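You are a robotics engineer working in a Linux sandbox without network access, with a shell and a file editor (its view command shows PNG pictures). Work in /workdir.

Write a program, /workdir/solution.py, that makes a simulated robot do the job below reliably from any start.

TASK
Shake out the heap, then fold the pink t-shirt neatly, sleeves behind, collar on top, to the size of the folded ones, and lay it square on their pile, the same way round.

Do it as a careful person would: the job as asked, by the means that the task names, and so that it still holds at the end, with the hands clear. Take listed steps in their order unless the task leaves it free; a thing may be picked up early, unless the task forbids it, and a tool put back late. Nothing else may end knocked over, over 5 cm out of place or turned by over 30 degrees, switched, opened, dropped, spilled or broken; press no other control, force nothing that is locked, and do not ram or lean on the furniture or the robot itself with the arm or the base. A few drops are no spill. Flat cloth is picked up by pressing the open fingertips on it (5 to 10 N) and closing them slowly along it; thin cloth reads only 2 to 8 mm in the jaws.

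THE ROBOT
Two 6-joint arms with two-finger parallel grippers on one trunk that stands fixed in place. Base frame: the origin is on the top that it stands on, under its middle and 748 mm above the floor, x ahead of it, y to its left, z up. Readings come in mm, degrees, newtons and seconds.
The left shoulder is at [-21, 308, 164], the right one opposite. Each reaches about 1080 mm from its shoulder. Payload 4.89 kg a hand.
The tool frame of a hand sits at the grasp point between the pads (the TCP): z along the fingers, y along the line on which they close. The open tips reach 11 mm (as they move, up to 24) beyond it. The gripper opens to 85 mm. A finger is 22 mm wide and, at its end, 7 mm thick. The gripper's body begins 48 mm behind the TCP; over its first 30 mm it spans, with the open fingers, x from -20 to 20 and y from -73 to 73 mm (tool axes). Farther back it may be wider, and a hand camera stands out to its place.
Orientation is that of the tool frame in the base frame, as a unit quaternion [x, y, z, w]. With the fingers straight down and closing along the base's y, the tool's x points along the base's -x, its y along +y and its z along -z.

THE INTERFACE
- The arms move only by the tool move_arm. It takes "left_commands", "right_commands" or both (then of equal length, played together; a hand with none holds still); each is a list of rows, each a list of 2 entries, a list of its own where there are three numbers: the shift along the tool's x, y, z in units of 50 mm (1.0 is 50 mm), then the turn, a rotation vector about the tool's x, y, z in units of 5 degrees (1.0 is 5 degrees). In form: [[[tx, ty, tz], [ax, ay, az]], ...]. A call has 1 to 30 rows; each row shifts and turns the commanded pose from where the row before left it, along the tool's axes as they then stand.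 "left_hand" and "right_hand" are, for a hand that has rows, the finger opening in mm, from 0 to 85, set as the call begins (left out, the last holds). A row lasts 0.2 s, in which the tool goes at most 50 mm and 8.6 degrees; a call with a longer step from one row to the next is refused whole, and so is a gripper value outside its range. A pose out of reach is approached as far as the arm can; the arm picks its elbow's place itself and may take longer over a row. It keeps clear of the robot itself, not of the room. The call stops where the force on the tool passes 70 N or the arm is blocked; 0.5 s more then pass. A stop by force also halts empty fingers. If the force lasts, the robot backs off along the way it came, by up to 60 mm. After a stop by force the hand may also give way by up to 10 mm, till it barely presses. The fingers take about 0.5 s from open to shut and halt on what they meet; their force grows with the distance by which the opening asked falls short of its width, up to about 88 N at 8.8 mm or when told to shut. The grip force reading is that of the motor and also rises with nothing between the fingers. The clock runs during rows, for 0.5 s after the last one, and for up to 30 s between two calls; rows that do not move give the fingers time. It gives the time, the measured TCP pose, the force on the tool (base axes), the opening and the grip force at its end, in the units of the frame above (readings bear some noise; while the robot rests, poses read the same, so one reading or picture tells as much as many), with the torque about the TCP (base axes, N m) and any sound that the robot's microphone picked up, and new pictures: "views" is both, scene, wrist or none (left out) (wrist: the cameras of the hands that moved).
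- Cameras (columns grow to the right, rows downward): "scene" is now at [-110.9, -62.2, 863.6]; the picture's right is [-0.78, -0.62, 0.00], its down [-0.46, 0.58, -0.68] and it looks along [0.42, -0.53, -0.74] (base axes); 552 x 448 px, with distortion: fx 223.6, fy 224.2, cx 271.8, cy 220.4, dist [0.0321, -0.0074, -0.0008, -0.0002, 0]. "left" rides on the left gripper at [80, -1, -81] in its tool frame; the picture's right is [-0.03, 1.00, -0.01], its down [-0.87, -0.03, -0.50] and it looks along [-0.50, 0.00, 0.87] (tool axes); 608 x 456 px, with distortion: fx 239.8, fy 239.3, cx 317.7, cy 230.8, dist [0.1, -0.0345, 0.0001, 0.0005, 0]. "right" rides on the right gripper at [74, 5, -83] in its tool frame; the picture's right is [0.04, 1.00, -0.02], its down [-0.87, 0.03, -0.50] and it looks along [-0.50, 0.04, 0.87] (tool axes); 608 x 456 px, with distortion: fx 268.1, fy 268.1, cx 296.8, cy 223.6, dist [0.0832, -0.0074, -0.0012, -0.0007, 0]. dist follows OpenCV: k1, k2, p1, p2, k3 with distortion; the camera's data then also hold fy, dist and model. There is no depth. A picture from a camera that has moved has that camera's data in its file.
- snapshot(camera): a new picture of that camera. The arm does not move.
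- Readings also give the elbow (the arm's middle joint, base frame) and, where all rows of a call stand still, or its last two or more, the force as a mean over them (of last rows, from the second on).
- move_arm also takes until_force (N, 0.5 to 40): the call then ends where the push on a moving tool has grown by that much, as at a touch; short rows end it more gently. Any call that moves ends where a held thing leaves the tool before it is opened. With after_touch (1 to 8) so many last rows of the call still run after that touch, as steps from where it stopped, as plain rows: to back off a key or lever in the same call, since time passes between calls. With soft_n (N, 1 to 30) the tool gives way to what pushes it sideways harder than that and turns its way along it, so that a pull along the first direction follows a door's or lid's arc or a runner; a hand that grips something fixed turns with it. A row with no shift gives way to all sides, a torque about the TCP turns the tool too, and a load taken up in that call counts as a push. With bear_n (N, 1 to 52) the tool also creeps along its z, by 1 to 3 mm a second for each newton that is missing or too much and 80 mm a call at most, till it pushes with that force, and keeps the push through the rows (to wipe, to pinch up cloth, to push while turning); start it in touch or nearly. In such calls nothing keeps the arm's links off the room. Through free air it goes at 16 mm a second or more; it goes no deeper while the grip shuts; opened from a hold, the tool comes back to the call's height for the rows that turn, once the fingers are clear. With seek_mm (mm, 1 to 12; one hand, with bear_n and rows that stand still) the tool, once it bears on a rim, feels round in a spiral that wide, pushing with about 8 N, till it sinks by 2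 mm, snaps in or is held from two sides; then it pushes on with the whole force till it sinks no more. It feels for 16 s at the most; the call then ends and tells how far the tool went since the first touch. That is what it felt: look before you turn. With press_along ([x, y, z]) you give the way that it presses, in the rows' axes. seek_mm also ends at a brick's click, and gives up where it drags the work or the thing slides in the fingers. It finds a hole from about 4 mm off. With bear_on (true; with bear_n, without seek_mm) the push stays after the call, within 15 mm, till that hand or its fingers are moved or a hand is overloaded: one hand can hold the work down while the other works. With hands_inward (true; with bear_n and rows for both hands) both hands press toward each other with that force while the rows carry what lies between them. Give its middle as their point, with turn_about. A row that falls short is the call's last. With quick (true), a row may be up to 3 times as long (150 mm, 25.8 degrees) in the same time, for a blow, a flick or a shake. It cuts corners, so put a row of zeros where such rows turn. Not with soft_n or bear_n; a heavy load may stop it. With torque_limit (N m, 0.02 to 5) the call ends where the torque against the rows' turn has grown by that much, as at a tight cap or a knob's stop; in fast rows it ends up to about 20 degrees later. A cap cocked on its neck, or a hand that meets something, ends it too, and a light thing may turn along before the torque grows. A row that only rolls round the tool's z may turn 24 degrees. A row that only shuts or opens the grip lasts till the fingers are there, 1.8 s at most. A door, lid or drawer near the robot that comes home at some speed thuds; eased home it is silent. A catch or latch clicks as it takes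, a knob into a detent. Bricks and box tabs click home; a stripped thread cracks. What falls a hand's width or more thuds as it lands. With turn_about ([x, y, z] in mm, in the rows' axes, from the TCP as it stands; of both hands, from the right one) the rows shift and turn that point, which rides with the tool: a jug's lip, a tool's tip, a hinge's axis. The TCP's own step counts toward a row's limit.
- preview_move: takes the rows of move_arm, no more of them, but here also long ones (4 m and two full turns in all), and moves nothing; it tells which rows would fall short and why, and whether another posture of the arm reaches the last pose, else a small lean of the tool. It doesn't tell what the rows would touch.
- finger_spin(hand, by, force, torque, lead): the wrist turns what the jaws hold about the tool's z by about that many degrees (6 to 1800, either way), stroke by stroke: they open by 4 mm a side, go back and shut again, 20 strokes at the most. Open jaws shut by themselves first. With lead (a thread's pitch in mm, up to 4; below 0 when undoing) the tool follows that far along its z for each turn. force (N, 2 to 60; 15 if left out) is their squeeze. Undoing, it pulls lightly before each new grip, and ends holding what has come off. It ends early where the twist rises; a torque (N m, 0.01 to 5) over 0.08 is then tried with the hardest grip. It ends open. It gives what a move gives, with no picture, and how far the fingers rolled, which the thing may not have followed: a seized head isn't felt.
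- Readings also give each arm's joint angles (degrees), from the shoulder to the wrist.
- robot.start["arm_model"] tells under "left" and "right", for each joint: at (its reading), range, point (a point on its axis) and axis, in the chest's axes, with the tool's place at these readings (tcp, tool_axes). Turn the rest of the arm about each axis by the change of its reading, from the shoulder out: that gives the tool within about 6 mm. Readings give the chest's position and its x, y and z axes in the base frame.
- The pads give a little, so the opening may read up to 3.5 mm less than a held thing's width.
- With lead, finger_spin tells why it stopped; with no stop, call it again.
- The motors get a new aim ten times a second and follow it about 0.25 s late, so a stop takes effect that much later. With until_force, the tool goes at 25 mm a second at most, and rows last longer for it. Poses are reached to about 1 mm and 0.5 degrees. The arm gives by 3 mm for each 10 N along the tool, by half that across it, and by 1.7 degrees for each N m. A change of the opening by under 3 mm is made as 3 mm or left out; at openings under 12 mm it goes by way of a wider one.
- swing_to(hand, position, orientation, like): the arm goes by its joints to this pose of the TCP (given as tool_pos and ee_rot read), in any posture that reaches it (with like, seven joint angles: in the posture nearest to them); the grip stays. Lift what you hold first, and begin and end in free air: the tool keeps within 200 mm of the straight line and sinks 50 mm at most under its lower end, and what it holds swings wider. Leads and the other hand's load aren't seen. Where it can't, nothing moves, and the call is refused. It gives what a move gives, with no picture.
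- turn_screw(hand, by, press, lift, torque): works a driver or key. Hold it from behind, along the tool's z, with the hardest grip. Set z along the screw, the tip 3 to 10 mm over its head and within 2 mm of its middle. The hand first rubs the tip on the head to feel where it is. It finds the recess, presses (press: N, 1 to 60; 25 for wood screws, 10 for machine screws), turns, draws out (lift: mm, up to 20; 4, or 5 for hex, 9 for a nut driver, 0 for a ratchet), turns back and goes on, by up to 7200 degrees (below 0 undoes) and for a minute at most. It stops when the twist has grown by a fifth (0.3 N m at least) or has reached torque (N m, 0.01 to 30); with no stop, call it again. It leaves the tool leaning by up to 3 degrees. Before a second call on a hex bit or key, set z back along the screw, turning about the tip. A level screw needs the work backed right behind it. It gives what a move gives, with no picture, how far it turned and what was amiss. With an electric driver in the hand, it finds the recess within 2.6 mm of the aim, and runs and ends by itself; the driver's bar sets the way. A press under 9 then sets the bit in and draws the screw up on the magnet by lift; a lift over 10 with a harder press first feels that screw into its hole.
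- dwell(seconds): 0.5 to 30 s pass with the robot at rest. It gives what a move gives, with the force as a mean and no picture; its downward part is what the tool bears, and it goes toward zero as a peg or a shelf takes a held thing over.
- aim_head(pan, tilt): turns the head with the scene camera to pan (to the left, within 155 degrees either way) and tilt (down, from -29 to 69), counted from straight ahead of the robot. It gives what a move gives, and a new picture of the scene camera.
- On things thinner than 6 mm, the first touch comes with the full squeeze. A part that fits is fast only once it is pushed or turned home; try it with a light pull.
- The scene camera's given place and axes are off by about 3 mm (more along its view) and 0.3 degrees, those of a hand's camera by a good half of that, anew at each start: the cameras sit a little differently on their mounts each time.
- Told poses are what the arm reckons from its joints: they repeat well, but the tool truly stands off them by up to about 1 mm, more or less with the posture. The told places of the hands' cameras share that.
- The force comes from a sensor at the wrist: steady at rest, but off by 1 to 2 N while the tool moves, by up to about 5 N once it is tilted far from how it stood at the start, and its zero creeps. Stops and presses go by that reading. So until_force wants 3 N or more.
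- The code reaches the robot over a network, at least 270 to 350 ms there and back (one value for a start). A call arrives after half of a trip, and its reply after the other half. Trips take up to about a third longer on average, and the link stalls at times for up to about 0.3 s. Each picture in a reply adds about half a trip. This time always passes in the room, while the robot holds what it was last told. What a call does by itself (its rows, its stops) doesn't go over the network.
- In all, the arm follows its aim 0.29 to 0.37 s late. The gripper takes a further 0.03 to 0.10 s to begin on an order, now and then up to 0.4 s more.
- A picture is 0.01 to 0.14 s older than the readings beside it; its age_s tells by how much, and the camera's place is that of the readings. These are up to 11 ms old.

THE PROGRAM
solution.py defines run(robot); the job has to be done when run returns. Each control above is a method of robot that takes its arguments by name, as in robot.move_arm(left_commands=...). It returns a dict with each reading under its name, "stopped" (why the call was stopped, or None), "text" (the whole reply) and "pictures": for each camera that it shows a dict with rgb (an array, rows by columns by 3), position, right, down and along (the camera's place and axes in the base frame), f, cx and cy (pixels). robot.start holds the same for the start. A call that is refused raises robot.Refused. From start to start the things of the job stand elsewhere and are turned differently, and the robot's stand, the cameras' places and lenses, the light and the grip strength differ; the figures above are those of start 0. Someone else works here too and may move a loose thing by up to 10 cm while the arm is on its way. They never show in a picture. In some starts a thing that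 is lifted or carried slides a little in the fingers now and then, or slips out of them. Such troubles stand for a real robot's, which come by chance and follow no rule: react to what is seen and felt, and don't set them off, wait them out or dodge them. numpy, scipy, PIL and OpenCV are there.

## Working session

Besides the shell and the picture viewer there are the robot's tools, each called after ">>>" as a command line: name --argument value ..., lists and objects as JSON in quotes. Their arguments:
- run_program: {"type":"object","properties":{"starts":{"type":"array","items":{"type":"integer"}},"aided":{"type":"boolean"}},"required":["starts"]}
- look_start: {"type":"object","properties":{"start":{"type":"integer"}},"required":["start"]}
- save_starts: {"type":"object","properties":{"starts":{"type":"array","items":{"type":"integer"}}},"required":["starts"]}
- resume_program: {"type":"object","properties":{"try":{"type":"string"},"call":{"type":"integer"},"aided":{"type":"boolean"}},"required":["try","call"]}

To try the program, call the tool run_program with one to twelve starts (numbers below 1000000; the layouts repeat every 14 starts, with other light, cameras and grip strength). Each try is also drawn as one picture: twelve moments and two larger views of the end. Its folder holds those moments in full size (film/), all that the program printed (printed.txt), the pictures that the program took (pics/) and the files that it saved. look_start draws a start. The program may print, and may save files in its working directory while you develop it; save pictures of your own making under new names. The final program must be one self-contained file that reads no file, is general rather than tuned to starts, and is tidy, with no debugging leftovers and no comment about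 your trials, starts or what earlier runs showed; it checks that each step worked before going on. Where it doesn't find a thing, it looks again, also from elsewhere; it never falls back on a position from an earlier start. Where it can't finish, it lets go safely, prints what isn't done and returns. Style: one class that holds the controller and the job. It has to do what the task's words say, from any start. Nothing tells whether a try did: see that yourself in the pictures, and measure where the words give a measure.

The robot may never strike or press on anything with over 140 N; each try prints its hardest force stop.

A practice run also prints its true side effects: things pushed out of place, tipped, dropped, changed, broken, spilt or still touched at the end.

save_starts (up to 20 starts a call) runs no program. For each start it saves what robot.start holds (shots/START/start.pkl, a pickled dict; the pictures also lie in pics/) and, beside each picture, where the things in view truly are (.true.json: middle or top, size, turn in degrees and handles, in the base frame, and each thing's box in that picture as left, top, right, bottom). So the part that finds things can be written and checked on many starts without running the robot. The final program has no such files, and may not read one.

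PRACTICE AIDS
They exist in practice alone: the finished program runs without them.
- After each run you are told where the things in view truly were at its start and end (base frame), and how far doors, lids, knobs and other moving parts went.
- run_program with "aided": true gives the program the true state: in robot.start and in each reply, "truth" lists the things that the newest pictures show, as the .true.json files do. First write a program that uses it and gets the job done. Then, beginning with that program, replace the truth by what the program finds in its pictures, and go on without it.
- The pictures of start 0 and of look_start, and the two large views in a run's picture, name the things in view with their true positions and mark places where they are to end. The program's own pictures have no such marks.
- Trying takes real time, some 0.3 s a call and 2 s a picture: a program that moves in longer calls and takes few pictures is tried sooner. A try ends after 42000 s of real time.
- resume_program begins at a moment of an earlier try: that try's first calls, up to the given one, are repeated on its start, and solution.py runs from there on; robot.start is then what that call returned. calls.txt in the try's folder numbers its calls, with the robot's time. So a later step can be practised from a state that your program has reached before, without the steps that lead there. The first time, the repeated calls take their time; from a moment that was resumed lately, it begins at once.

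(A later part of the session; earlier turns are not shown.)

```bash
cd /workdir/dev; cat p0_head.py p1_geom.py p2_vision.py
```

```text
"""Shake out a heaped t-shirt, fold it and lay it on the pile of folded ones.

Lengths are in mm and angles in degrees, in the robot's base frame. A hand's pose is
[x, y, z, yaw, lean_x, lean_y]: the shut fingertips are at x, y, z, point down and are turned
by yaw, and the wrist is then leant toward (lean_x, lean_y) by that vector's length.
"""
import contextlib
import itertools

import cv2
import numpy as np
from scipy import interpolate, ndimage, optimize
from scipy.spatial import distance
from scipy.spatial.transform import Rotation

HANDS = ("left", "right")


# ---------------------------------------------------------------- geometry

def vec(*parts):
    return np.hstack(parts).astype(float)


def unit(v):
    return v / (np.linalg.norm(v, axis=-1, keepdims=True) + 1e-9)


def toward(angle):
    return vec(np.cos(np.radians(angle)), np.sin(np.radians(angle)))


def heading(v):
    return float(np.degrees(np.arctan2(v[1], v[0])))


def wrap(angle):
    return (angle + 180.0) % 360.0 - 180.0


def to_world(frame, points):
    """Plane points given in frame = (x, y, angle), in the base frame."""
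    return np.asarray(points, float) @ np.array([toward(frame[2]), toward(frame[2] + 90)]) + frame[:2]


def to_frame(frame, points):
    return (np.asarray(points, float) - frame[:2]) @ np.array([toward(frame[2]), toward(frame[2] + 90)]).T


def resample(polygon, step):
    """Evenly spaced points round a closed polygon."""
    ring = np.vstack([polygon, polygon[:1]])
    run = vec(0, np.cumsum(np.linalg.norm(np.diff(ring, axis=0), axis=1)))
    at = np.linspace(0, run[-1], max(int(round(run[-1] / step)), 4), endpoint=False)
    return np.column_stack([np.interp(at, run, ring[:, k]) for k in range(2)])


def normals(ring, span=2):
    """Outward normals of an anticlockwise ring of points."""
    tangent = unit(np.roll(ring, -span, 0) - np.roll(ring, span, 0))
    return np.column_stack([tangent[:, 1], -tangent[:, 0]])


# ---------------------------------------------------------------- the arms' shape

ARM_FOOT = {"left": vec(60, 420, 164), "right": vec(60, -420, 164)}
UPPER_ARM, FOREARM, SIDESTEP, WRIST, HAND, TIP = 425.0, 392.0, 134.0, 100.0, 242.0, 23.0
JOINT_LOW, JOINT_HIGH = vec(-60, -60, 16, -55, 20, -169), vec(120, 90, 156, 200, 160, 169)
TRUNK = np.array([[0, 0, 40, 55], [0, 0, 120, 50], [30, 0, 170, 40], [-60, 0, 180, 40]]
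                 + [[-130, 0, z, 62] for z in range(200, 800, 50)] + [[-130, 0, 860, 90]], float)


def tool_frame(pose):
    """The TCP and the tool's axes, as columns, at a hand's pose."""
    lean = Rotation.from_rotvec([-pose[5], pose[4], 0], degrees=True)
    axes = (lean * Rotation.from_euler("z", pose[3], degrees=True)).as_matrix() * [-1, 1, -1]
    return pose[:3] - TIP * axes[:, 2], axes


def rows_along(track):
    """The rows of move_arm that lead from each pose of a track to the next."""
    tools = [tool_frame(pose) for pose in track]
    return [[((q - p) @ a / 50).tolist(), (Rotation.from_matrix(a.T @ b).as_rotvec(degrees=True) / 5).tolist()]
            for (p, a), (q, b) in zip(tools, tools[1:])]


def joined(liftings, layings):
    """Join two hands' paths to their next ones by a swing about their middle; far swings go both ways."""
    liftings, layings = np.array(liftings), np.array(layings)
    before, after = (liftings[0, -1] - liftings[1, -1])[:2] / 2, (layings[0, 0] - layings[1, 0])[:2] / 2
    turn, options = wrap(heading(after) - heading(before)), []
    for swing in (turn, turn - 360 * np.sign(turn))[:1 + (abs(turn) > 110)]:
        layings[..., 3] = liftings[:, -1:, 3] + swing + wrap(layings[..., 3] - liftings[:, -1:, 3] - swing)
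        count = max(2 + int(abs(swing) / 22), 4)
        poses = np.linspace(liftings[:, -1], layings[:, 0], count, axis=1)
        polar = np.linspace([np.linalg.norm(before), heading(before)], [np.linalg.norm(after), heading(before) + swing], count)
        spokes = np.array([radius * toward(angle) for radius, angle in polar])
        poses[..., :2] = poses[..., :2].mean(axis=0) + [spokes, -spokes]
        options.append(np.hstack([liftings[:, :-1], poses, layings[:, 1:]]))
    return options


def rod(a, b, radius, count):
    """A row of spheres (x, y, z, radius) from a to b."""
    return np.column_stack([np.linspace(a, b, count), np.full(count, radius)])


def arm_shape(hand, pose):
    """Joint angles and covering spheres of an arm; None if out of reach.

    The spheres come in two arrays: foot and upper arm, then forearm and hand.
    """
    side = 1.0 if hand == "right" else -1.0
    (tcp, axes), foot, up = tool_frame(pose), ARM_FOOT[hand], vec(0, 0, 1)
    x, y, z = axes.T
    wrist = tcp - HAND * z
    span = np.linalg.norm((wrist - foot)[:2])
    if span <= SIDESTEP:
        return None
    turn = heading(wrist - foot) - side * np.degrees(np.arcsin(SIDESTEP / span))
    out, inward = vec(toward(turn), 0), side * vec(toward(turn + 90), 0)
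    link = unit(side * np.cross(z, inward))
    knuckle = wrist - WRIST * link - SIDESTEP * inward
    ahead, above = (knuckle - foot) @ out, (knuckle - foot)[2]
    cosine = (ahead ** 2 + above ** 2 - UPPER_ARM ** 2 - FOREARM ** 2) / (2 * UPPER_ARM * FOREARM)
    if abs(cosine) >= 1:
        return None
    bend = np.arccos(cosine)
    lift = np.arctan2(ahead, above) - np.arctan2(FOREARM * np.sin(bend), UPPER_ARM + FOREARM * cosine)
    joints = vec(side * turn, np.degrees([
        lift, bend, lift + bend + np.arctan2(link[2], link @ out), np.arccos(z @ inward),
        side * np.arctan2(np.cross(x, link) @ z, -link @ x)]))
    elbow = foot + UPPER_ARM * (np.sin(lift) * out + np.cos(lift) * up)
    inner = np.vstack([rod(foot - 130 * up, foot, 75, 3), rod(foot, foot + 150 * inward, 75, 3),
                       rod(foot + 138 * inward, elbow + 138 * inward, 60, 8),
                       rod(elbow, elbow + 150 * inward, 88, 3)])
    outer = np.vstack([rod(elbow, knuckle, 45, 8), rod(knuckle - 15 * inward, knuckle + SIDESTEP * inward, 48, 3),
                       rod(wrist - 15 * z, tcp - 90 * z, 46, 5), rod(tcp - 25 * z, tcp, 28, 2),
                       rod(tcp - 68 * z - 42 * y, tcp - 68 * z + 42 * y, 26, 3),
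                       rod(tcp + 50 * x - 90 * z, tcp + 85 * x - 90 * z, 25, 2)])
    return joints, inner, outer


def gaps(a, b):
    """The least distance of each of the sets of spheres in a from each of those in b."""
    a, b = np.asarray(a), np.asarray(b)
    p, q = a.reshape(-1, 4), b.reshape(-1, 4)
    apart = distance.cdist(p[:, :3], q[:, :3]) - p[:, 3:] - q[:, 3]
    return apart.reshape(a.shape[:2] + b.shape[:2]).min(axis=(1, 3))


def gap(a, b):
    return gaps([a], [b]).item()


def crowding(apart):
    """The cost of a distance between the two arms."""
    return 10 * np.maximum(26 - apart, 0) + 0.2 * np.maximum(80 - apart, 0)


def cheapest_leans(left, right):
    """Choose among the poses for each step of both arms' paths: (cost, left path, right path).

    A step holds the poses to choose from, the wanted one first, their costs and the arm's spheres.
    """
    def changes(steps, k):
        change = distance.cdist(*(poses - poses[0] for poses, _, _ in (steps[k], steps[k - 1])))
        return 0.4 * change + 0.3 * np.maximum(change - 24, 0) ** 2

    totals = []
    for k, (a, b) in enumerate(zip(left, right)):
        totals.append(a[1][:, None] + b[1] + crowding(gaps(a[2], b[2])))
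        if k:
            halfway = (changes(left, k)[:, :, None] + totals[k - 1]).min(axis=1)
            totals[k] += (halfway[:, None] + changes(right, k)).min(axis=2)
    chosen, onward = [], 0
    for k in reversed(range(len(totals))):
        i, j = np.unravel_index(np.argmin(totals[k] + onward), totals[k].shape)
        chosen.insert(0, (left[k][0][i], right[k][0][j]))
        onward = changes(left, k)[i][:, None] + changes(right, k)[j]
    return totals[-1].min(), *np.swapaxes(chosen, 0, 1)


# ---------------------------------------------------------------- pictures as maps of the table

CELL = 2.0
MAP_ORIGIN = vec(-250, -850)
MAP = np.stack(np.meshgrid(np.arange(570), np.arange(850), indexing="ij"), -1) * CELL + MAP_ORIGIN


def project(picture, points):
    """Pixels of base-frame points in a hand's picture, and whether the picture shows them."""
    rays = points - picture["position"]
    depth = np.maximum(rays @ picture["along"], 1e-3)
    x, y = np.clip(rays @ picture["right"] / depth, -3, 3), np.clip(rays @ picture["down"] / depth, -3, 3)
    r2 = x * x + y * y
    k1, k2, p1, p2, k3 = picture.get("dist", np.zeros(5))
    gain = 1 + r2 * (k1 + r2 * (k2 + r2 * k3))
    u = picture["cx"] + picture["f"] * (x * gain + 2 * p1 * x * y + p2 * (r2 + 2 * x * x))
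    v = picture["cy"] + picture.get("fy", picture["f"]) * (y * gain + p1 * (r2 + 2 * y * y) + 2 * p2 * x * y)
    rows, columns = picture["rgb"].shape[:2]
    shown = (r2 < 2.4) & (u > 1) & (u < columns - 2) & (v > 1) & (v < rows - 2)
    # The open fingers hide the rays that meet their camera-side face.
    tcp, axes = picture["tool"]
    eye, ray = (picture["position"] - tcp) @ axes, rays @ axes
    reach = (13 - eye[0]) / np.minimum(ray[..., 0], -1e-3)
    across, along = np.abs(eye[1] + reach * ray[..., 1]), eye[2] + reach * ray[..., 2]
    hidden = (along < -40) | ((along < 18) & (across > 26) & (across < np.maximum(58, 45 - 1.5 * along)))
    return u.astype(np.float32), v.astype(np.float32), shown & ~hidden


def log_colour(picture):
    """Channels log(G/R), log(B/G) and log brightness: the first two hardly change in shadow."""
    red, green, blue = cv2.split(np.log(cv2.GaussianBlur(picture["rgb"].astype(np.float32), (0, 0), 0.7) + 8))
    return cv2.merge([green - red, blue - green, (red + green) / 2])


def top_view(picture, z):
    """The picture's log colours on the map at height z, and which cells it shows."""
    u, v, shown = project(picture, np.dstack([MAP, np.full(MAP.shape[:2], z)]))
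    return cv2.remap(log_colour(picture), u, v, cv2.INTER_LINEAR), shown


def sample(picture, colours, points, z):
    """Log colours at plane points of any array shape; NaN where the picture doesn't show them."""
    u, v, shown = project(picture, np.concatenate([points, np.full(points.shape[:-1] + (1,), z)], -1))
    values = np.stack([ndimage.map_coordinates(colours[..., k], [v, u], order=1) for k in range(3)], -1)
    values[~shown] = np.nan
    return values


def disc(radius):
    size = 2 * int(radius / CELL) + 1
    return cv2.getStructuringElement(cv2.MORPH_ELLIPSE, (size, size))


def morph(mask, operation, radius):
    return cv2.morphologyEx(mask.astype(np.uint8), operation, disc(radius)).astype(bool)


def fill(polygon):
    mask = np.zeros(MAP.shape[:2], np.uint8)
    cv2.fillPoly(mask, [np.round((polygon - MAP_ORIGIN) / CELL).astype(np.int32)[:, ::-1]], 1)
    return mask.astype(bool)


def outline(mask):
    """The smoothed, anticlockwise outline of a map mask, one point every CELL mm."""
    ring = max(cv2.findContours(mask.astype(np.uint8), cv2.RETR_EXTERNAL, cv2.CHAIN_APPROX_NONE)[0], key=len)
    ring = ndimage.gaussian_filter1d(ring[:, 0, ::-1] * CELL + MAP_ORIGIN, 1.2, axis=0, mode="wrap")
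    if cv2.contourArea(ring.astype(np.float32), oriented=True) < 0:
        ring = ring[::-1]
    return resample(ring + normals(ring) * CELL / 2, CELL)


def wood_colour(picture, z):
    """The bare top's log colour: the commonest one before the robot, pink left out."""
    colours, shown = top_view(picture, z)
    zone = colours[shown & (np.abs(MAP[..., 0] - 330) < 250) & (np.abs(MAP[..., 1]) < 480)]
    pinkness = zone[:, 1] - zone[:, 0]
    return np.median(zone[pinkness < np.percentile(pinkness, 25) + 0.25], axis=0)


def find_table(pictures, z):
    """The top's frame: its origin is the far right corner, its x points away from the robot."""
    views = [(picture, log_colour(picture), picture["wood"]) for picture in pictures]

    def best_edge(angles, offsets, span):
        scores = []
        for angle in angles:
            line = offsets[:, None, None] * toward(angle) + span[None, :, None] * toward(angle + 90)
            score = 0
            for picture, colours, wood in views:
                inside, *beyond = (sample(picture, colours, line + d * toward(angle), z) for d in (-7, 7, 24))
                step = np.clip(np.linalg.norm((inside - beyond) * [2, 1, 1], axis=-1).min(axis=0) - 0.2, 0, 0.5)
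                woody = np.exp(-np.sum(((inside - wood) / [0.2, 0.35, 0.8]) ** 2, axis=-1))
                score = score + np.nansum(step * woody, axis=1)
            scores.append(score)
        scores = ndimage.gaussian_filter(np.array(scores), (0.5, 1))
        i, j = np.unravel_index(np.argmax(scores), scores.shape)
        return angles[i], offsets[j]

    angle, far = best_edge(np.arange(-24, 24.1, 0.75), np.arange(480.0, 900, 4), np.arange(-480.0, 480, 16))
    _, right = best_edge([angle - 90], np.arange(340.0, 850, 4), np.arange(far - 440, far - 50, 8))
    return vec(far * toward(angle) + right * toward(angle - 90), angle)


def find_pink(pictures, z, region):
    """The pink shirt within a map region: the cells that look like it in every picture that shows them."""
    pink, pink_or_white, seen = region.copy(), region.copy(), np.zeros_like(region)
    for picture in pictures:
        (colours, shown), wood = top_view(picture, z), picture["wood"]
        red, blue, light = -colours[..., 0], colours[..., 1], colours[..., 2]
        sure = shown & region & (red + blue > max(0.3, wood[1] - wood[0] + 0.25)) & (red > blue + 0.05)
        sure = morph(sure & (blue > wood[1] + 0.12) & (light > wood[2] - 1.2), cv2.MORPH_OPEN, 10)
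        if sure.sum() < 200:
            continue
        cloth = np.median(colours[sure], axis=0)
        axis = (cloth - wood)[:2] * [0.4, 1]
        unlike_wood = (colours - wood)[..., :2] @ axis > 0.55 * (cloth - wood)[:2] @ axis
        tinted = (red + blue > 0.4 * (cloth[1] - cloth[0])) & (red > blue - 0.02)
        pink &= (unlike_wood & tinted) | ~shown
        pink_or_white &= (unlike_wood & (tinted | (light > cloth[2]))) | ~shown
        seen |= shown
    plain = morph(pink & seen, cv2.MORPH_OPEN, 2)
    # The white parts of the print may reach the cloth's edge.
    labels, count = ndimage.label(morph(pink_or_white & morph(plain, cv2.MORPH_CLOSE, 40) & seen, cv2.MORPH_OPEN, 2))
    if count == 0:
        return None
    mask = labels == 1 + np.argmax(np.bincount(labels.ravel())[1:])
    mask = ndimage.binary_fill_holes(morph(mask, cv2.MORPH_CLOSE, 2))
    area = mask.sum() * CELL ** 2
    if area < 6000:
        return None
    return {"mask": mask, "outline": outline(mask), "middle": MAP[mask].mean(axis=0), "area": area,
            "print": morph(mask & ~plain, cv2.MORPH_OPEN, 6).sum() * CELL ** 2,
            "whole": (morph(mask, cv2.MORPH_DILATE, 4) & ~seen).sum() < 8, "pictures": pictures}
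```

```bash
cd /workdir/dev; cat p3_shapes.py
```

```text
# ---------------------------------------------------------------- shirt shapes

def mirrored(half):
    """A whole anticlockwise outline from its left half, which runs from the collar down."""
    half = np.array(half, float)
    return np.vstack([half, (half * [1, -1])[-2:0:-1]])


# Both outlines start between the neck points, with x toward the collar; they are scaled to what is seen.
FOLDED = mirrored([[-11, 0], [-8, 28], [0, 51], [-20, 92], [-110, 88], [-210, 82], [-220, 72], [-220, 0]])
SPREAD = mirrored([[-11, 0], [-8, 28], [0, 52], [-37, 136], [-115, 247], [-192, 190], [-170, 158],
                   [-430, 159], [-430, 0]])
NECK, SHOULDER, CUFF_TOP, CUFF_LOW, ARMPIT, HEM = SPREAD[2:8]
FOLDED_SIZE = vec(220, 176)
PILE_HEIGHT = 28.0


def guess_piles(picture, z, region):
    """Likely frames of a folded yellow shirt in one picture, the best first."""
    colours, shown = top_view(picture, z)
    colours = cv2.GaussianBlur(colours * np.float32([1.6, 0.8, 0.45]), (0, 0), 1.5)[::2, ::2]
    shown, region, places = morph(shown, cv2.MORPH_ERODE, 8)[::2, ::2], region[::2, ::2], MAP[::2, ::2]
    slopes = np.gradient(colours, axis=(0, 1))
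    edges = [np.minimum(np.linalg.norm(slopes[0] * c + slopes[1] * s, axis=-1) / 0.045, 1) * shown
             for c, s in (toward(a).astype(np.float32) for a in np.arange(12) * 15)]
    edges = [cv2.GaussianBlur(edge - 0.5 * edges[(k + 6) % 12], (0, 0), 0.8) for k, edge in enumerate(edges)]
    mean = cv2.blur(colours[..., :2], (27, 27))
    spread = np.sqrt(np.maximum(cv2.blur(colours[..., :2] ** 2, (27, 27)) - mean ** 2, 0).sum(axis=-1))
    yellow = (mean[..., 0] > -0.55) & (mean[..., 1] < -0.28) & (spread < 0.07) & shown & region
    yellow[:40], yellow[-40:], yellow[:, :40], yellow[:, -40:] = False, False, False, False
    rows, columns = np.nonzero(yellow)
    if len(rows) == 0:
        return []
    ring = resample(FOLDED, 10)
    middle = vec(FOLDED[:, 0].min() / 2, 0)
    guesses = []
    for angle in np.arange(-180.0, 180, 6):
        turned = to_world(vec(0, 0, angle), ring - middle)
        score = sum(edges[round(heading(n) / 15) % 12][rows + round(p[0] / (2 * CELL)), columns + round(p[1] / (2 * CELL))]
                    for p, n in zip(turned, normals(turned, 1))) / len(ring)
        k = np.argmax(score)
        guesses.append((score[k], vec(to_world(vec(places[rows[k], columns[k]], angle), -middle), angle)))
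    guesses.sort(key=lambda guess: -guess[0])
    best = guesses[0]
    opposite = next(g for g in guesses if abs(wrap(g[1][2] - best[1][2])) > 150)
    return [frame for score, frame in (best, opposite) if score > 0.2]


def fit_pile(pictures, frame, z, size=None):
    """Fit the folded outline to where the top shirt's colour ends; without a size, also its size and height."""
    ring = resample(FOLDED, 6)
    inner = np.stack(np.meshgrid(np.arange(-170, -60, 10), np.arange(-50, 51, 10)), -1).reshape(-1, 2)
    views = []
    for picture in pictures:
        colours = log_colour(picture)
        top = sample(picture, colours, to_world(frame, inner), z)
        if np.isfinite(top).mean() > 0.5:
            unlike = np.linalg.norm((colours - np.nanmedian(top, axis=0)) / [0.07, 0.2, 0.7], axis=-1)
            views.append((picture, np.minimum(unlike / 1.6, 1).astype(np.float32), colours))
    if not views:
        return None

    def unpack(step):
        if size is not None:
            return frame + step * [1, 1, 0.5], size, z
        return frame + step[:3] * [1, 1, 0.5], 1 + step[3:5] / 150, z + step[5]

    def contrast(step, width):
        where, scale, height = unpack(step)
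        points = to_world(where, ring * scale)
        probes = points + np.array([-1, -0.4, 0.4, 1])[:, None, None] * width * normals(points, 1)
        total = 0.0
        for picture, unlike, _ in views:
            u, v, shown = project(picture, np.dstack([probes, np.full(probes.shape[:2], height)]))
            total += np.mean(vec(-1, -1, 1, 1) @ cv2.remap(unlike, u, v, cv2.INTER_LINEAR)
                             * shown.all(axis=0)) / 2
        return total / len(views) - 2e-5 * np.sum(step[3:] ** 2)

    step = np.zeros(6 if size is None else 3)
    for width in (12.0, 5.0):
        simplex = np.vstack([step, step + 0.6 * width * np.eye(len(step))])
        step = optimize.minimize(lambda s: -contrast(s, width), step, method="Nelder-Mead",
                                 options={"initial_simplex": simplex, "xatol": 0.2, "fatol": 1e-3}).x
    where, scale, height = unpack(step)
    # The neck band shows as dark arcs round the middle of the collar end.
    arcs = np.arange(40.0, 84, 2)[:, None, None] * np.array([toward(a) for a in range(130, 231, 5)]) * [1, 0.85]
    band = 0.0
    for picture, _, colours in views:
        light = sample(picture, colours, to_world(where, arcs * scale), height + 6)[..., 2]
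        band += np.mean(np.nan_to_num(np.abs(light[4:] + light[:-4] - 2 * light[2:-2]))) / len(views)
    return {"frame": where, "size": scale, "z": height, "contrast": contrast(step, 5.0), "band": band}


def find_pile(pictures, z, region, size=None):
    """The top shirt of the pile, searched for in the first picture and fitted in all of them."""
    fits = [fit_pile(pictures, frame, z, size) for frame in guess_piles(pictures[0], z, region)]
    fits = [fit for fit in fits if fit and fit["contrast"] > 0.2]
    return max(fits, key=lambda fit: fit["contrast"] + 2 * fit["band"], default=None)


def match(ring, stretch, near=None):
    """Where a stretch of the shirt's outline lies along a seen one: (misfit in mm, the shirt's frame).

    With near, only placings close to that frame count.
    """
    best = np.inf, None
    seen = ring[:, 0] + 1j * ring[:, 1]
    for scale in (0.94, 0.97, 1.0, 1.03, 1.06):
        corners = scale * (np.array(stretch, float) @ [1, 1j])
        run = vec(0, np.cumsum(np.abs(np.diff(corners))))
        part = np.interp(np.arange(0, run[-1], CELL), run, corners)
        windows = seen[(np.arange(len(seen))[:, None] + np.arange(len(part))) % len(seen)]
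        middles, centred = windows.mean(axis=1), part - part.mean()
        turns = np.exp(1j * np.angle(windows @ centred.conj()))
        misfit = np.sqrt(np.mean(np.abs(windows - middles[:, None] - turns[:, None] * centred) ** 2, axis=1))
        origins = middles - turns * part.mean() / scale
        if near is not None:
            expected = to_world(near, [part.mean().real, part.mean().imag]) @ [1, 1j]
            misfit[(np.abs(middles - expected) > 35) | (np.abs(wrap(np.angle(turns, deg=True) - near[2])) > 25)] = np.inf
        k = np.argmin(misfit)
        if misfit[k] < best[0]:
            best = misfit[k], vec(origins[k].real, origins[k].imag, np.angle(turns[k], deg=True))
    return best


def hull(ring):
    return resample(cv2.convexHull(ring.astype(np.float32))[:, 0].astype(float), CELL)


def nearest(ring, point):
    return int(np.argmin(np.linalg.norm(ring - point, axis=1)))


def outside(ring, point):
    """How far a point lies outside an outline; below zero within it."""
    return -cv2.pointPolygonTest(ring.astype(np.float32), tuple(map(float, point)), True)


def edge_at(ring, index):
    """A place to take hold of: a point of the outline and the way out of the cloth there."""
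    return ring[index % len(ring)], normals(ring, 10)[index % len(ring)]


def find_sleeve(ring):
    """Match one flat sleeve with its shoulder and the neck."""
    stretch = np.vstack([SPREAD[-2:], SPREAD[:6], CUFF_LOW + 10 * unit(ARMPIT - CUFF_LOW)])
    return min(match(ring, stretch), match(ring, stretch[::-1] * [1, -1]), key=lambda m: m[0])


def shoulder_holds(ring, frame, reach, least_slope):
    """On each side of the neck, the outermost place up to reach mm from it where the top edge lies bare.

    The edge counts as bare while it slopes away from the neck by least_slope or more.
    A hold is the place on the table, the way that the shirt's x points there, and the place on the shirt.
    """
    holds = []
    seam = vec(0, np.cumsum(np.linalg.norm(np.diff(SPREAD[2:5], axis=0), axis=1)))
    for side in (1, -1):
        first = nearest(ring, to_world(frame, NECK * [1, side]))
        edge = ring[(first + side * np.arange(round((reach + 26) / CELL))) % len(ring)]
        x, y = (to_frame(frame, edge) * [1, side]).T
        slope = ndimage.gaussian_filter1d(np.degrees(np.arctan2(-np.gradient(x), np.gradient(y))), 2)
        astray = (slope < least_slope) | (slope > 80)
        astray[:16], astray[-1] = False, True
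        k = np.argmax(astray)
        k = max(k - (22 if slope[k] < least_slope else 12), 6)
        twist = side * (np.mean(slope[max(k - 8, 0):k + 9]) - 28)
        holds.append((edge[k], frame[2] + twist, vec(*[np.interp(k * CELL, seam, c) for c in SPREAD[2:5].T]) * [1, side]))
    return holds


def find_hem(ring):
    """The shirt's frame, if an edge as long as its hem runs straight between two corners of the outline."""
    corners = cv2.approxPolyDP(ring.astype(np.float32), 14, True)[:, 0]
    edges = np.roll(corners, -1, 0) - corners
    for corner, before, edge, after in zip(corners, np.roll(edges, 1, 0), edges, np.roll(edges, -1, 0)):
        bends = wrap(np.diff([heading(before), heading(edge), heading(after)]))
        if 235 < np.linalg.norm(edge) < 330 and bends.min() > 65:
            return vec(corner + edge / 2 - HEM[0] * toward(heading(edge) + 90), heading(edge) + 90)
    return None


def hem_holds(ring, frame):
    """Holds near both corners of the hem; their places on the shirt count from the hem's middle."""
    local, inset = to_frame(frame, ring), 36
    across = local[(local[:, 0] < HEM[0] + 60) & (np.abs(local[:, 1]) < HEM[1] + 20), 1]
    points = [ring[nearest(local, vec(HEM[0] - 20, y))] for y in (across.min() + inset, across.max() - inset)]
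    facing = heading(points[0] - points[1]) - 90
    return [(point, facing, vec(0, side * (HEM[1] - inset))) for point, side in zip(points, (1, -1))]


def far_holds(ring, points, angle):
    """Holds at the two of these points of an outline that lie farthest apart, above all along the given angle."""
    apart = distance.squareform(distance.pdist(to_frame(vec(0, 0, angle), points) * [1.6, 1]))
    tips = points[list(np.unravel_index(np.argmax(apart), apart.shape))]
    if abs(wrap(heading(tips[0] - tips[1]) - 90 - angle)) > 90:
        tips = tips[::-1]
    facing = heading(tips[0] - tips[1]) - 90
    return [(tip - 22 * edge_at(ring, nearest(ring, tip))[1], facing, vec(0, y)) for tip, y in zip(tips, (190, -190))]


def find_collar(ring, near):
    end = NECK + 28 * unit(SHOULDER - NECK)
    return match(ring, np.vstack([end * [1, -1], SPREAD[-2:], SPREAD[:3], end]), near)


def sides_at(local, stations):
    """The left and the right ends of an outline's cuts at these x; zero where there is no cloth."""
    cuts = [local[np.abs(local[:, 0] - x) < 3, 1] for x in stations]
    return np.array([(cut.max(), cut.min()) if len(cut) else (0, 0) for cut in cuts]).T


def settle(ring, angle, stations, turn=True):
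    """The frame at the middle of an outline's straight rear end, with x along its sides, which run at about that angle.

    The sides are taken at the stations, counted from that end; without turn the angle is kept.
    """
    frame = vec(ring.mean(axis=0), angle)
    for _ in range(2):
        x, y = to_frame(frame, ring).T
        frame[:2] = to_world(frame, [np.median(x[(np.abs(y) < 60) & (x < x.mean())]), 0])
        middles = sides_at(to_frame(frame, ring), stations).mean(axis=0)
        slope, offset = np.polyfit(stations, middles, 1) if turn else (0, np.median(middles))
        frame = vec(to_world(frame, [0, offset]), frame[2] + np.degrees(np.arctan(slope)))
    return frame


def judge_spread(ring, angle):
    """A laid-out shirt's frame, and by how many mm its body and its sleeves fail to lie flat at their worst."""
    stations = np.arange(70, 200, 10)
    foot = settle(ring, angle, stations)
    left, right = sides_at(to_frame(foot, ring), stations)
    scale = np.clip(np.median(left - right) / (2 * HEM[1]), 0.96, 1.06)
    frame = vec(to_world(foot, [-scale * HEM[0], 0]), foot[2])

    def lacking(*marks):
        return max(outside(ring, to_world(frame, scale * mark * [1, side])) - slack for mark, slack in marks for side in (1, -1))

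    misfit, collar = find_collar(ring, frame)
    body = max(lacking((NECK, 12), (SHOULDER, 12), (ARMPIT - [40, 0], 4), (HEM, 14)), 5 * (misfit - 3.2))
    sleeves = lacking((CUFF_TOP, 25), (CUFF_LOW, 15))
    return vec(frame[:2], frame[2] if collar is None else heading(collar[:2] - foot[:2])), body, sleeves


def band_offset(pictures, end, z):
    """How far to the side of the middle of a folded shirt's end the dark arcs of its neck band lie."""
    arcs = np.arange(44.0, 80, 2)[:, None, None] * np.array([toward(a) for a in range(115, 246, 5)]) * [1, 0.85]
    shifts = np.stack(np.meshgrid(np.arange(-8, 17, 4), np.arange(-40, 41, 2), indexing="ij"), -1)
    score = 0.0
    for picture in pictures:
        light = sample(picture, log_colour(picture), to_world(end, arcs + shifts[:, :, None, None]), z)[..., 2]
        ridges = np.clip(np.nan_to_num(light[:, :, 4:] + light[:, :, :-4] - 2 * light[:, :, 2:-2]), -0.15, 0.15)
        score = score + np.abs(ndimage.uniform_filter1d(ridges, 5)).mean(axis=(2, 3))
    return shifts[..., 1].flat[np.argmax(ndimage.gaussian_filter(score, (1, 2), mode="nearest"))]


def judge_folded(cloth, z, frame, size):
    """The corners of a folded shirt's box in a frame whose x points to its collar, and what is wrong with its shape."""
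    ring = hull(to_frame(frame, cloth["outline"]))
    across = np.percentile(to_frame(frame, MAP[cloth["mask"]])[:, 1], [0.6, 99.4]) + [-3, 3]
    low, high = np.column_stack([[ring[:, 0].min(), ring[:, 0].max()], across])
    end = vec(to_world(frame, [high[0], (low[1] + high[1]) / 2]), frame[2])
    faults = {"of the wrong size": np.abs(high - low - size).max() > 22,
              "not square": max(outside(ring, low), outside(ring, (low[0], high[1]))) > 30,
              "not showing its collar in the middle": abs(band_offset(cloth["pictures"], end, z)) > 24}
    return np.array([low, high]), " and ".join(fault for fault, found in faults.items() if found)
```

```bash
cd /workdir/dev; sed -n 1,340p p5_job.py
```

```text
# ---------------------------------------------------------------- the job

OPEN, JAW, AJAR = 85.0, 40.0, 30.0  # finger openings: to look, to pinch, to let go
PRESS = 7.0
DOOR_ROOM = 80.0  # an upright hand keeps this far from the table's far edge
LEANS = np.array([vec(0, 0)] + [lean * toward(way) for lean in (10, 21, 33, 45) for way in range(0, 360, 30)])
LEFT_PARKED = vec(30, 120, 680, 0, 0, 0)
LOOKOUTS = [(vec(320, 120, 500, 0, 27, 0), vec(373, -330, 500, 0, 18, 0)),
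            (vec(330, 40, 430, 0, 30, 0), vec(400, -480, 480, 0, 10, 0)),
            (vec(400, 260, 520, 0, 20, 0), vec(400, -150, 520, 0, 10, 0))]
FIXTURES = [np.array([[-40, y - 102], [165, y - 102], [165, y + 102], [-40, y + 102]]) for y in (420, -420)]
FIXTURES.append(np.array([[-170, -55], [50, -55], [80, -25], [80, 25], [50, 55], [-170, 55]]))
P = dict(cjaw=64, clayers=16, hlayers=4.5, reach1=95, reach=128, bite=22, cuff=32, lean=40, peg=17, carry=58, over=0, tilt=25, hemgrip=27, hlean=30, hbite=36, hline=2, span=66, aside=5, stage=44)


class Mishap(Exception):
    """A step did not work; the shirt has to be spread out anew."""


class NoWay(Mishap):
    """The arms can't follow a path; nothing has moved."""


class Moved(Exception):
    """The shirt no longer lies where it was seen."""


class GiveUp(Exception):
    """The job can't be finished."""


class ShirtFolder:
    def __init__(self, robot):
        self.robot = robot
        self.reading = robot.start
        self.floor = -4.0    # height of the table's top
        self.wood = {}       # its colour in each hand's camera
        self.table = None    # frame of the table's top
        self.pile = None     # frame, size and height of the pile's top shirt
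        self.place = None    # frame of the neck of the spread shirt
        self.shirt = None    # where the shirt is expected
        self.collar = None   # frame at which its neck is expected, where that is known
        self.seen = None     # the shirt as it was seen since the last move
        self.setbacks = 0

    # ------------------------------------------------------------ moving

    def pose(self, hand):
        axes = Rotation.from_quat(self.reading[f"{hand}_ee_rot"]).as_matrix()
        lean = unit(-axes[:2, 2]) * np.degrees(np.arccos(min(-axes[2, 2], 1.0)))
        upright = Rotation.from_rotvec([lean[1], -lean[0], 0], degrees=True).as_matrix() @ axes
        joints = self.reading[f"{hand}_joint angles"]
        rough = (joints[6] - joints[0]) * (1 if hand == "left" else -1)
        yaw = rough + wrap(heading(-upright[:, 0]) - rough)
        return vec(self.reading[f"{hand}_tool_pos"] + TIP * axes[:, 2], yaw, lean)

    def holds(self, hand):
        return 0.2 < self.reading[f"{hand}_finger_gap"] < 15

    def send(self, **order):
        self.seen = None
        try:
            self.reading = self.robot.move_arm(**order)
        except self.robot.Refused as refusal:
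            raise Mishap(f"a move was refused ({refusal})") from refusal
        if self.reading["stopped"] and "until_force" not in order:
            raise Mishap(self.reading["stopped"])

    def move(self, paths, step=44.0, opening=None, views=None, **options):
        """Take the hands through their lists of poses together, step mm a row; a pose out of reach is passed by."""
        keys = np.array([np.vstack([self.pose(hand), *path]) for hand, path in paths.items()])
        legs = np.diff(keys, axis=1)
        counts = np.maximum(np.linalg.norm(legs[..., :3], axis=2) / step, np.linalg.norm(legs[..., 3:], axis=2) / 7)
        ends = np.cumsum(np.maximum(counts.max(axis=0), 1))
        rows = int(np.ceil(ends[-1]))
        times = np.linspace(0, ends[-1], rows + 1)
        tracks = interpolate.interp1d(vec(0, ends), keys, axis=1)(times)
        for first in range(0, rows, 30):
            last = min(first + 30, rows)
            order = {f"{hand}_commands": rows_along(track[first:last + 1]) for hand, track in zip(paths, tracks)}
            if opening is not None and first == 0:
                order.update({f"{hand}_hand": opening for hand in paths})
            if views and last == rows:
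                order["views"] = views
            self.send(**order, **options)
            off = np.linalg.norm(tracks - [[self.pose(hand)] for hand in paths], axis=2).max(axis=0)
            if off[last] > 12 and not {"bear_n", "until_force"} & set(options):
                passed = np.searchsorted(ends, times[first + np.argmin(off[first:last + 1])], "right") + 1
                if passed >= len(ends):
                    raise Mishap("an arm could not reach")
                rest = {hand: path[passed:] for hand, path in paths.items()}
                return self.move(rest, np.min(step), None, views, **options)

    def strain(self, hand, pose):
        """How far a pose goes past the joints' ranges or into the robot and the room; with the arm's spheres."""
        shape = arm_shape(hand, pose)
        if shape is None:
            return 500.0, rod(pose[:3], pose[:3], 50, 40)
        joints, inner, outer = shape
        spheres = np.vstack([inner, outer])
        hanging = rod(pose[:3], pose[:3] * [1, 1, 0], 26, 12)
        clear = [gap(spheres, TRUNK) - 15, gap(outer[8:-2], inner[:-3]) - 30, gap(outer[-2:], inner[:-3]) - 6,
                 gap(hanging, inner[4:6]), outer[:16, 2].min() - self.floor - 70]
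        if self.table is not None:
            clear.append(-5 * (to_frame(self.table, outer[:, :2])[:, 0] + outer[:, 3] + 8).max())
        beyond = np.maximum(np.maximum(JOINT_LOW - joints, joints - JOINT_HIGH), 0)
        return 5 * beyond.sum() - np.minimum(clear, 0).sum(), spheres

    def trouble(self, paths):
        """The worst strain and crowding on the straight ways through the hands' poses."""
        count = len(next(iter(paths.values())))
        keys = np.array([paths.get(hand, [self.pose(hand)] * count) for hand in HANDS])
        run = vec(0, np.cumsum(np.linalg.norm(np.diff(keys, axis=1) * [1, 1, 1, 2, 4, 4], axis=2).max(axis=0) + 1))
        worst = 0.0
        for poses in interpolate.interp1d(run, keys.swapaxes(0, 1), axis=0)(np.arange(run[-1], 20, -45)):
            (left, a), (right, b) = (self.strain(hand, pose) for hand, pose in zip(HANDS, poses))
            worst = max(worst, 10 * (left + right) + crowding(gap(a, b)))
        return worst

    def rise(self, hand, height=120.0):
        pose = self.pose(hand)
        pose[2] = max(pose[2], self.floor + height)
        return pose

    def travel(self, goals, **options):
        """Take empty hands up and over to their goals, by the first way that keeps the arms clear."""
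        starts = np.array([self.rise(hand) for hand in goals])
        ends = np.array(list(goals.values()))
        turning, leading = vec(0, 0, 0, 1, 1, 1), np.eye(len(goals))[:, :1]
        best_cost, best = np.inf, None
        for share in (0.5, turning, 1 - turning, leading, 1 - leading):
            way = {hand: [a, via, b] for hand, a, via, b in zip(goals, starts, starts + share * (ends - starts), ends)}
            cost = self.trouble(way)
            if cost < best_cost:
                best_cost, best = cost, way
            if cost < 10:
                break
        self.move(best, **options)

    def leanings(self, hand, pose, level=False):
        """The pose with each of the added leans, their costs and the arm's spheres; level keeps both tips level."""
        leans = to_world(vec(0, 0, pose[3]), LEANS[np.abs(LEANS[:, 1]) < 1] if level else LEANS)
        poses = pose + np.pad(leans, ((0, 0), (4, 0)))
        strains, spheres = zip(*(self.strain(hand, trial) for trial in poses))
        return poses, 10 * np.array(strains) + np.sum(leans ** 2, axis=1) / (12 if level else 40), spheres

    def ease(self, hand, pose):
        poses, costs, _ = self.leanings(hand, pose)
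        return poses[np.argmin(costs)]

    def turnings(self, hand, path):
        """The steps to choose from for each way round in which a hand can follow a path."""
        turned = (np.array(path) + vec(0, 0, 0, 180 * half_turns, 0, 0) for half_turns in range(-3, 4))
        return [[self.leanings(hand, pose, k < 2) for k, pose in enumerate(poses)] for poses in turned
                if all(abs(pose[3] - heading(pose[:3] - ARM_FOOT[hand])) < 190 for pose in poses)]

    def plan(self, *options):
        """Choose among pairs of paths and share them out among the hands, turned and leant as the arms do best.

        A path begins with the poses above and on the place that is pinched. A single one goes to the right hand.
        """
        pairs = []
        for paths in options:
            if len(paths) == 2:
                for a, b in (paths, paths[::-1]):
                    pairs += itertools.product(self.turnings("left", a), self.turnings("right", b))
            else:
                idle = [part[:1] for part in self.leanings("left", self.pose("left"))]
                pairs += [([idle] * len(steps), steps) for steps in self.turnings("right", paths[0])]
        best_cost, best = np.inf, None
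        for pair in pairs:
            cost, left, right = cheapest_leans(*pair)
            chosen = {"left": left, "right": right} if len(options[0]) == 2 else {"right": right}
            trouble = self.trouble(chosen) if cost < best_cost else np.inf
            if trouble < 600 and cost + trouble < best_cost:
                best_cost, best = cost + trouble, chosen
        self.note("plan", cost=best_cost, paths=best, trouble=best and self.trouble(best))
        if best is None:
            raise NoWay("the arms can't follow the path")
        return best

    # ------------------------------------------------------------ looking

    def pictures(self):
        """The hands' pictures of the last move, each with its tool's frame and the table's colour as seen from afar."""
        pictures = []
        for hand in HANDS:
            if hand in self.reading["pictures"]:
                picture = dict(self.reading["pictures"][hand], tool=tool_frame(self.pose(hand)))
                if self.pose(hand)[2] > 200:
                    self.wood[hand] = wood_colour(picture, self.floor)
                pictures.append(dict(picture, wood=self.wood[hand]))
        return pictures

    def top(self):
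        local = to_frame(self.table, MAP)
        return (local[..., 0] < 4) & (local[..., 0] > -780) & (local[..., 1] > -4) & (local[..., 1] < 1100)

    def pile_mask(self):
        return fill(to_world(self.pile["frame"], FOLDED * self.pile["size"]))

    def pile_size(self):
        return self.pile["size"] * FOLDED_SIZE

    def pile_box(self):
        """Two corners of the pile's box in its frame; its rounded edges reach a little beyond the fitted outline."""
        length, width = self.pile_size() + [5, 10]
        return np.array([[-length, -width / 2], [0, width / 2]])

    def pink_on_pile(self):
        return find_pink(self.view_pile(), self.pile["z"] + 22, morph(self.pile_mask(), cv2.MORPH_DILATE, 60))

    def pink_in(self, pictures, height=4.0):
        return find_pink(pictures, self.floor + height, self.top() & ~morph(self.pile_mask(), cv2.MORPH_DILATE, 18))

    def look(self, height=4.0):
        """Look at the shirt with both hands; where it isn't wholly in view, look again from elsewhere."""
        if self.seen:
            return self.seen
        for elsewhere in (vec(400, -260), vec(400, 0), vec(400, 200), None):
            x, y = to_frame(self.table, self.shirt)
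            x, y = np.clip(to_world(self.table, [min(x, -200), y]), [350, -260], [600, 200])
            self.travel({"left": self.ease("left", vec(x, y + 150, 430, -90, 0, 0)),
                         "right": self.ease("right", vec(x, y - 150, 430, 90, 0, 0))}, opening=OPEN, views="wrist")
            cloth = self.pink_in(self.pictures(), height)
            self.note("look", cloth=cloth)
            expected, self.shirt = self.shirt, cloth["middle"] if cloth else elsewhere
            if cloth and (cloth["whole"] or np.linalg.norm(self.shirt - expected) < 50):
                self.seen = dict(cloth, confirmed=np.linalg.norm(self.shirt - expected) < 3)
                return self.seen
        raise GiveUp("the pink shirt is not to be seen on the table")

    def still_there(self, cloth):
        """Whether the hands above the cloth see its edge where it was."""
        shifts = []
        for picture in self.pictures():
            now, ring = self.pink_in([picture]), cloth["outline"]
            shown = project(picture, np.column_stack([ring, np.full(len(ring), self.floor)]))[2]
            near = ring[shown & (np.linalg.norm(ring - picture["tool"][0][:2], axis=1) < 60)]
            if now and len(near):
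                shifts.append(np.percentile([abs(outside(now["outline"], point)) for point in near], 75))
        return max(shifts, default=np.inf) < 15

    def survey(self):
        """Find the table, the pile and the heap, and choose where to work."""
        for left, right in LOOKOUTS:
            self.travel({"left": left, "right": right}, opening=OPEN, views="wrist")
            pictures = self.pictures()
            self.table = find_table(pictures, self.floor)
            self.pile = find_pile(pictures[:1], self.floor + PILE_HEIGHT, self.top(), vec(1, 1))
            heap = self.pile and self.pink_in(pictures)
            if heap:
                self.shirt = heap["middle"]
                self.feel_table(heap)
                self.table = find_table(pictures, self.floor)
                if self.measure_pile():
                    self.place = self.choose_place()
                    return
        raise GiveUp("the pink heap and the pile were not both found")

    def clearance(self):
        """Map of the distance to the pile and to what the robot stands on."""
        taken = np.any([self.pile_mask()] + [fill(polygon) for polygon in FIXTURES], axis=0)
        return (ndimage.distance_transform_edt(~taken) - ndimage.distance_transform_edt(taken)) * CELL

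    def feel_table(self, heap):
        free = (self.clearance() > 90) & morph(self.top() & ~heap["mask"], cv2.MORPH_ERODE, 130)
        spot = MAP[free][nearest(MAP[free], vec(420, 0))]
        self.move({"left": [vec(330, 250, 500, 0, 0, 0)] * 2,
                   "right": [vec(spot, 180, 0, 0, 0), vec(spot, 15, 0, 0, 0)]}, opening=JAW)
        self.press(["right"])
        self.floor = self.pose("right")[2] + 2.5

    def view_pile(self):
        """Two pictures of the pile from the right hand."""
        middle = to_world(self.pile["frame"], [-FOLDED_SIZE[0] / 2, 0])
        self.travel({"right": self.rise("right", 230), "left": LEFT_PARKED}, opening=OPEN)
        pictures = []
        for offset, lean in ((vec(60, 10), vec(28, 0)), (vec(156, -86), vec(38, -10))):
            self.travel({"right": self.ease("right", vec(middle + offset, 270, 0, lean))}, views="wrist")
            pictures += self.pictures()
        return pictures

    def measure_pile(self):
        pile = find_pile(self.view_pile(), self.floor + PILE_HEIGHT, self.top())
        self.note("pile", pile=pile, floor=self.floor)
        self.pile = pile or self.pile
        return pile is not None

    def choose_place(self):
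        """The frame in which to spread the shirt, with the most room for it and for the hands that fold it."""
        clearance = self.clearance()
        body = np.vstack([resample(SPREAD, 30) * [1, 0.95], [HEM - [55, 5], (HEM - [55, 5]) * [1, -1]]])
        grips = np.array([p * [1, s] for p in (vec(-5, 66), vec(-60, 168), vec(-120, 218), vec(-410, 156)) for s in (1, -1)])
        origins = np.stack(np.meshgrid(np.arange(250, 600, 10), np.arange(-480, -100, 10)), -1).reshape(-1, 1, 2)
        best_score, best = -np.inf, None
        for angle in range(-120, -95, 3):
            points = origins + to_world(vec(0, 0, angle), np.vstack([grips, body]))
            free = ndimage.map_coordinates(clearance, np.moveaxis((points - MAP_ORIGIN) / CELL, -1, 0), order=0)
            local, n = to_frame(self.table, points), len(grips)
            feet = np.hstack([np.linalg.norm(points[:, :n] - foot[:2], axis=2) for foot in ARM_FOOT.values()])
            room = np.hstack([free[:, :n] - 62, free[:, n:] - 20, -local[:, :n, 0] - 90, local[..., 1] - 100,
                              feet - 270, (900 - feet) / 2])
            score = -np.exp(-room / 15).sum(axis=1) - 0.05 * abs(angle + 108)
            if score.max() > best_score:
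                best_score, best = score.max(), vec(origins[np.argmax(score), 0], angle)
        return best

    # ------------------------------------------------------------ handling cloth

    def grip_poses(self, point, outward, bite, thickness=2.0, jaw=JAW):
        """Poses above and on an edge of the cloth: one fingertip on it, bite mm in, and the other on the table."""
        spot = point + (jaw / 2 - bite) * toward(outward)
        cant = np.degrees(thickness / (jaw + 7)) * toward(outward)
        return [vec(spot, self.floor + 120, outward + 90, 0, 0), vec(spot, self.floor + 3 + thickness / 2, outward + 90, cant)]

    def parting(self, pose, way):
        """The poses that draw opened fingers off the cloth."""
        return [pose + vec(25 * way, 15, 0, 0, 0), pose + vec(45 * way, 115, 0, -0.5 * pose[4:])]

    def press(self, hands):
        """Let the fingertips sink until they bear on what is under them."""
        for _ in range(8):
            self.move({hand: [self.pose(hand)] * 3 for hand in hands}, bear_n=PRESS)
            if min(self.reading[f"{hand}_contact_force"][2] for hand in hands) > PRESS - 2.5:
                return
        raise Mishap("the fingers met nothing")

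    def pinch(self, paths, cloth, jaw=JAW):
        """Pinch the cloth where the paths begin. A pinch that catches nothing draws the cloth nearer and is repeated."""
        self.travel({hand: path[0] for hand, path in paths.items()}, opening=OPEN, views="wrist")
        self.note("hover", cloth=cloth, paths=paths)
        if not (cloth["confirmed"] or self.still_there(cloth)):
            raise Moved()
        spots = {hand: path[1] for hand, path in paths.items()}
        for _ in range(3):
            self.move({hand: [spot + vec(0, 0, 18, 0, 0, 0), spot] for hand, spot in spots.items()},
                      step=vec(40, 7), opening=jaw)
```

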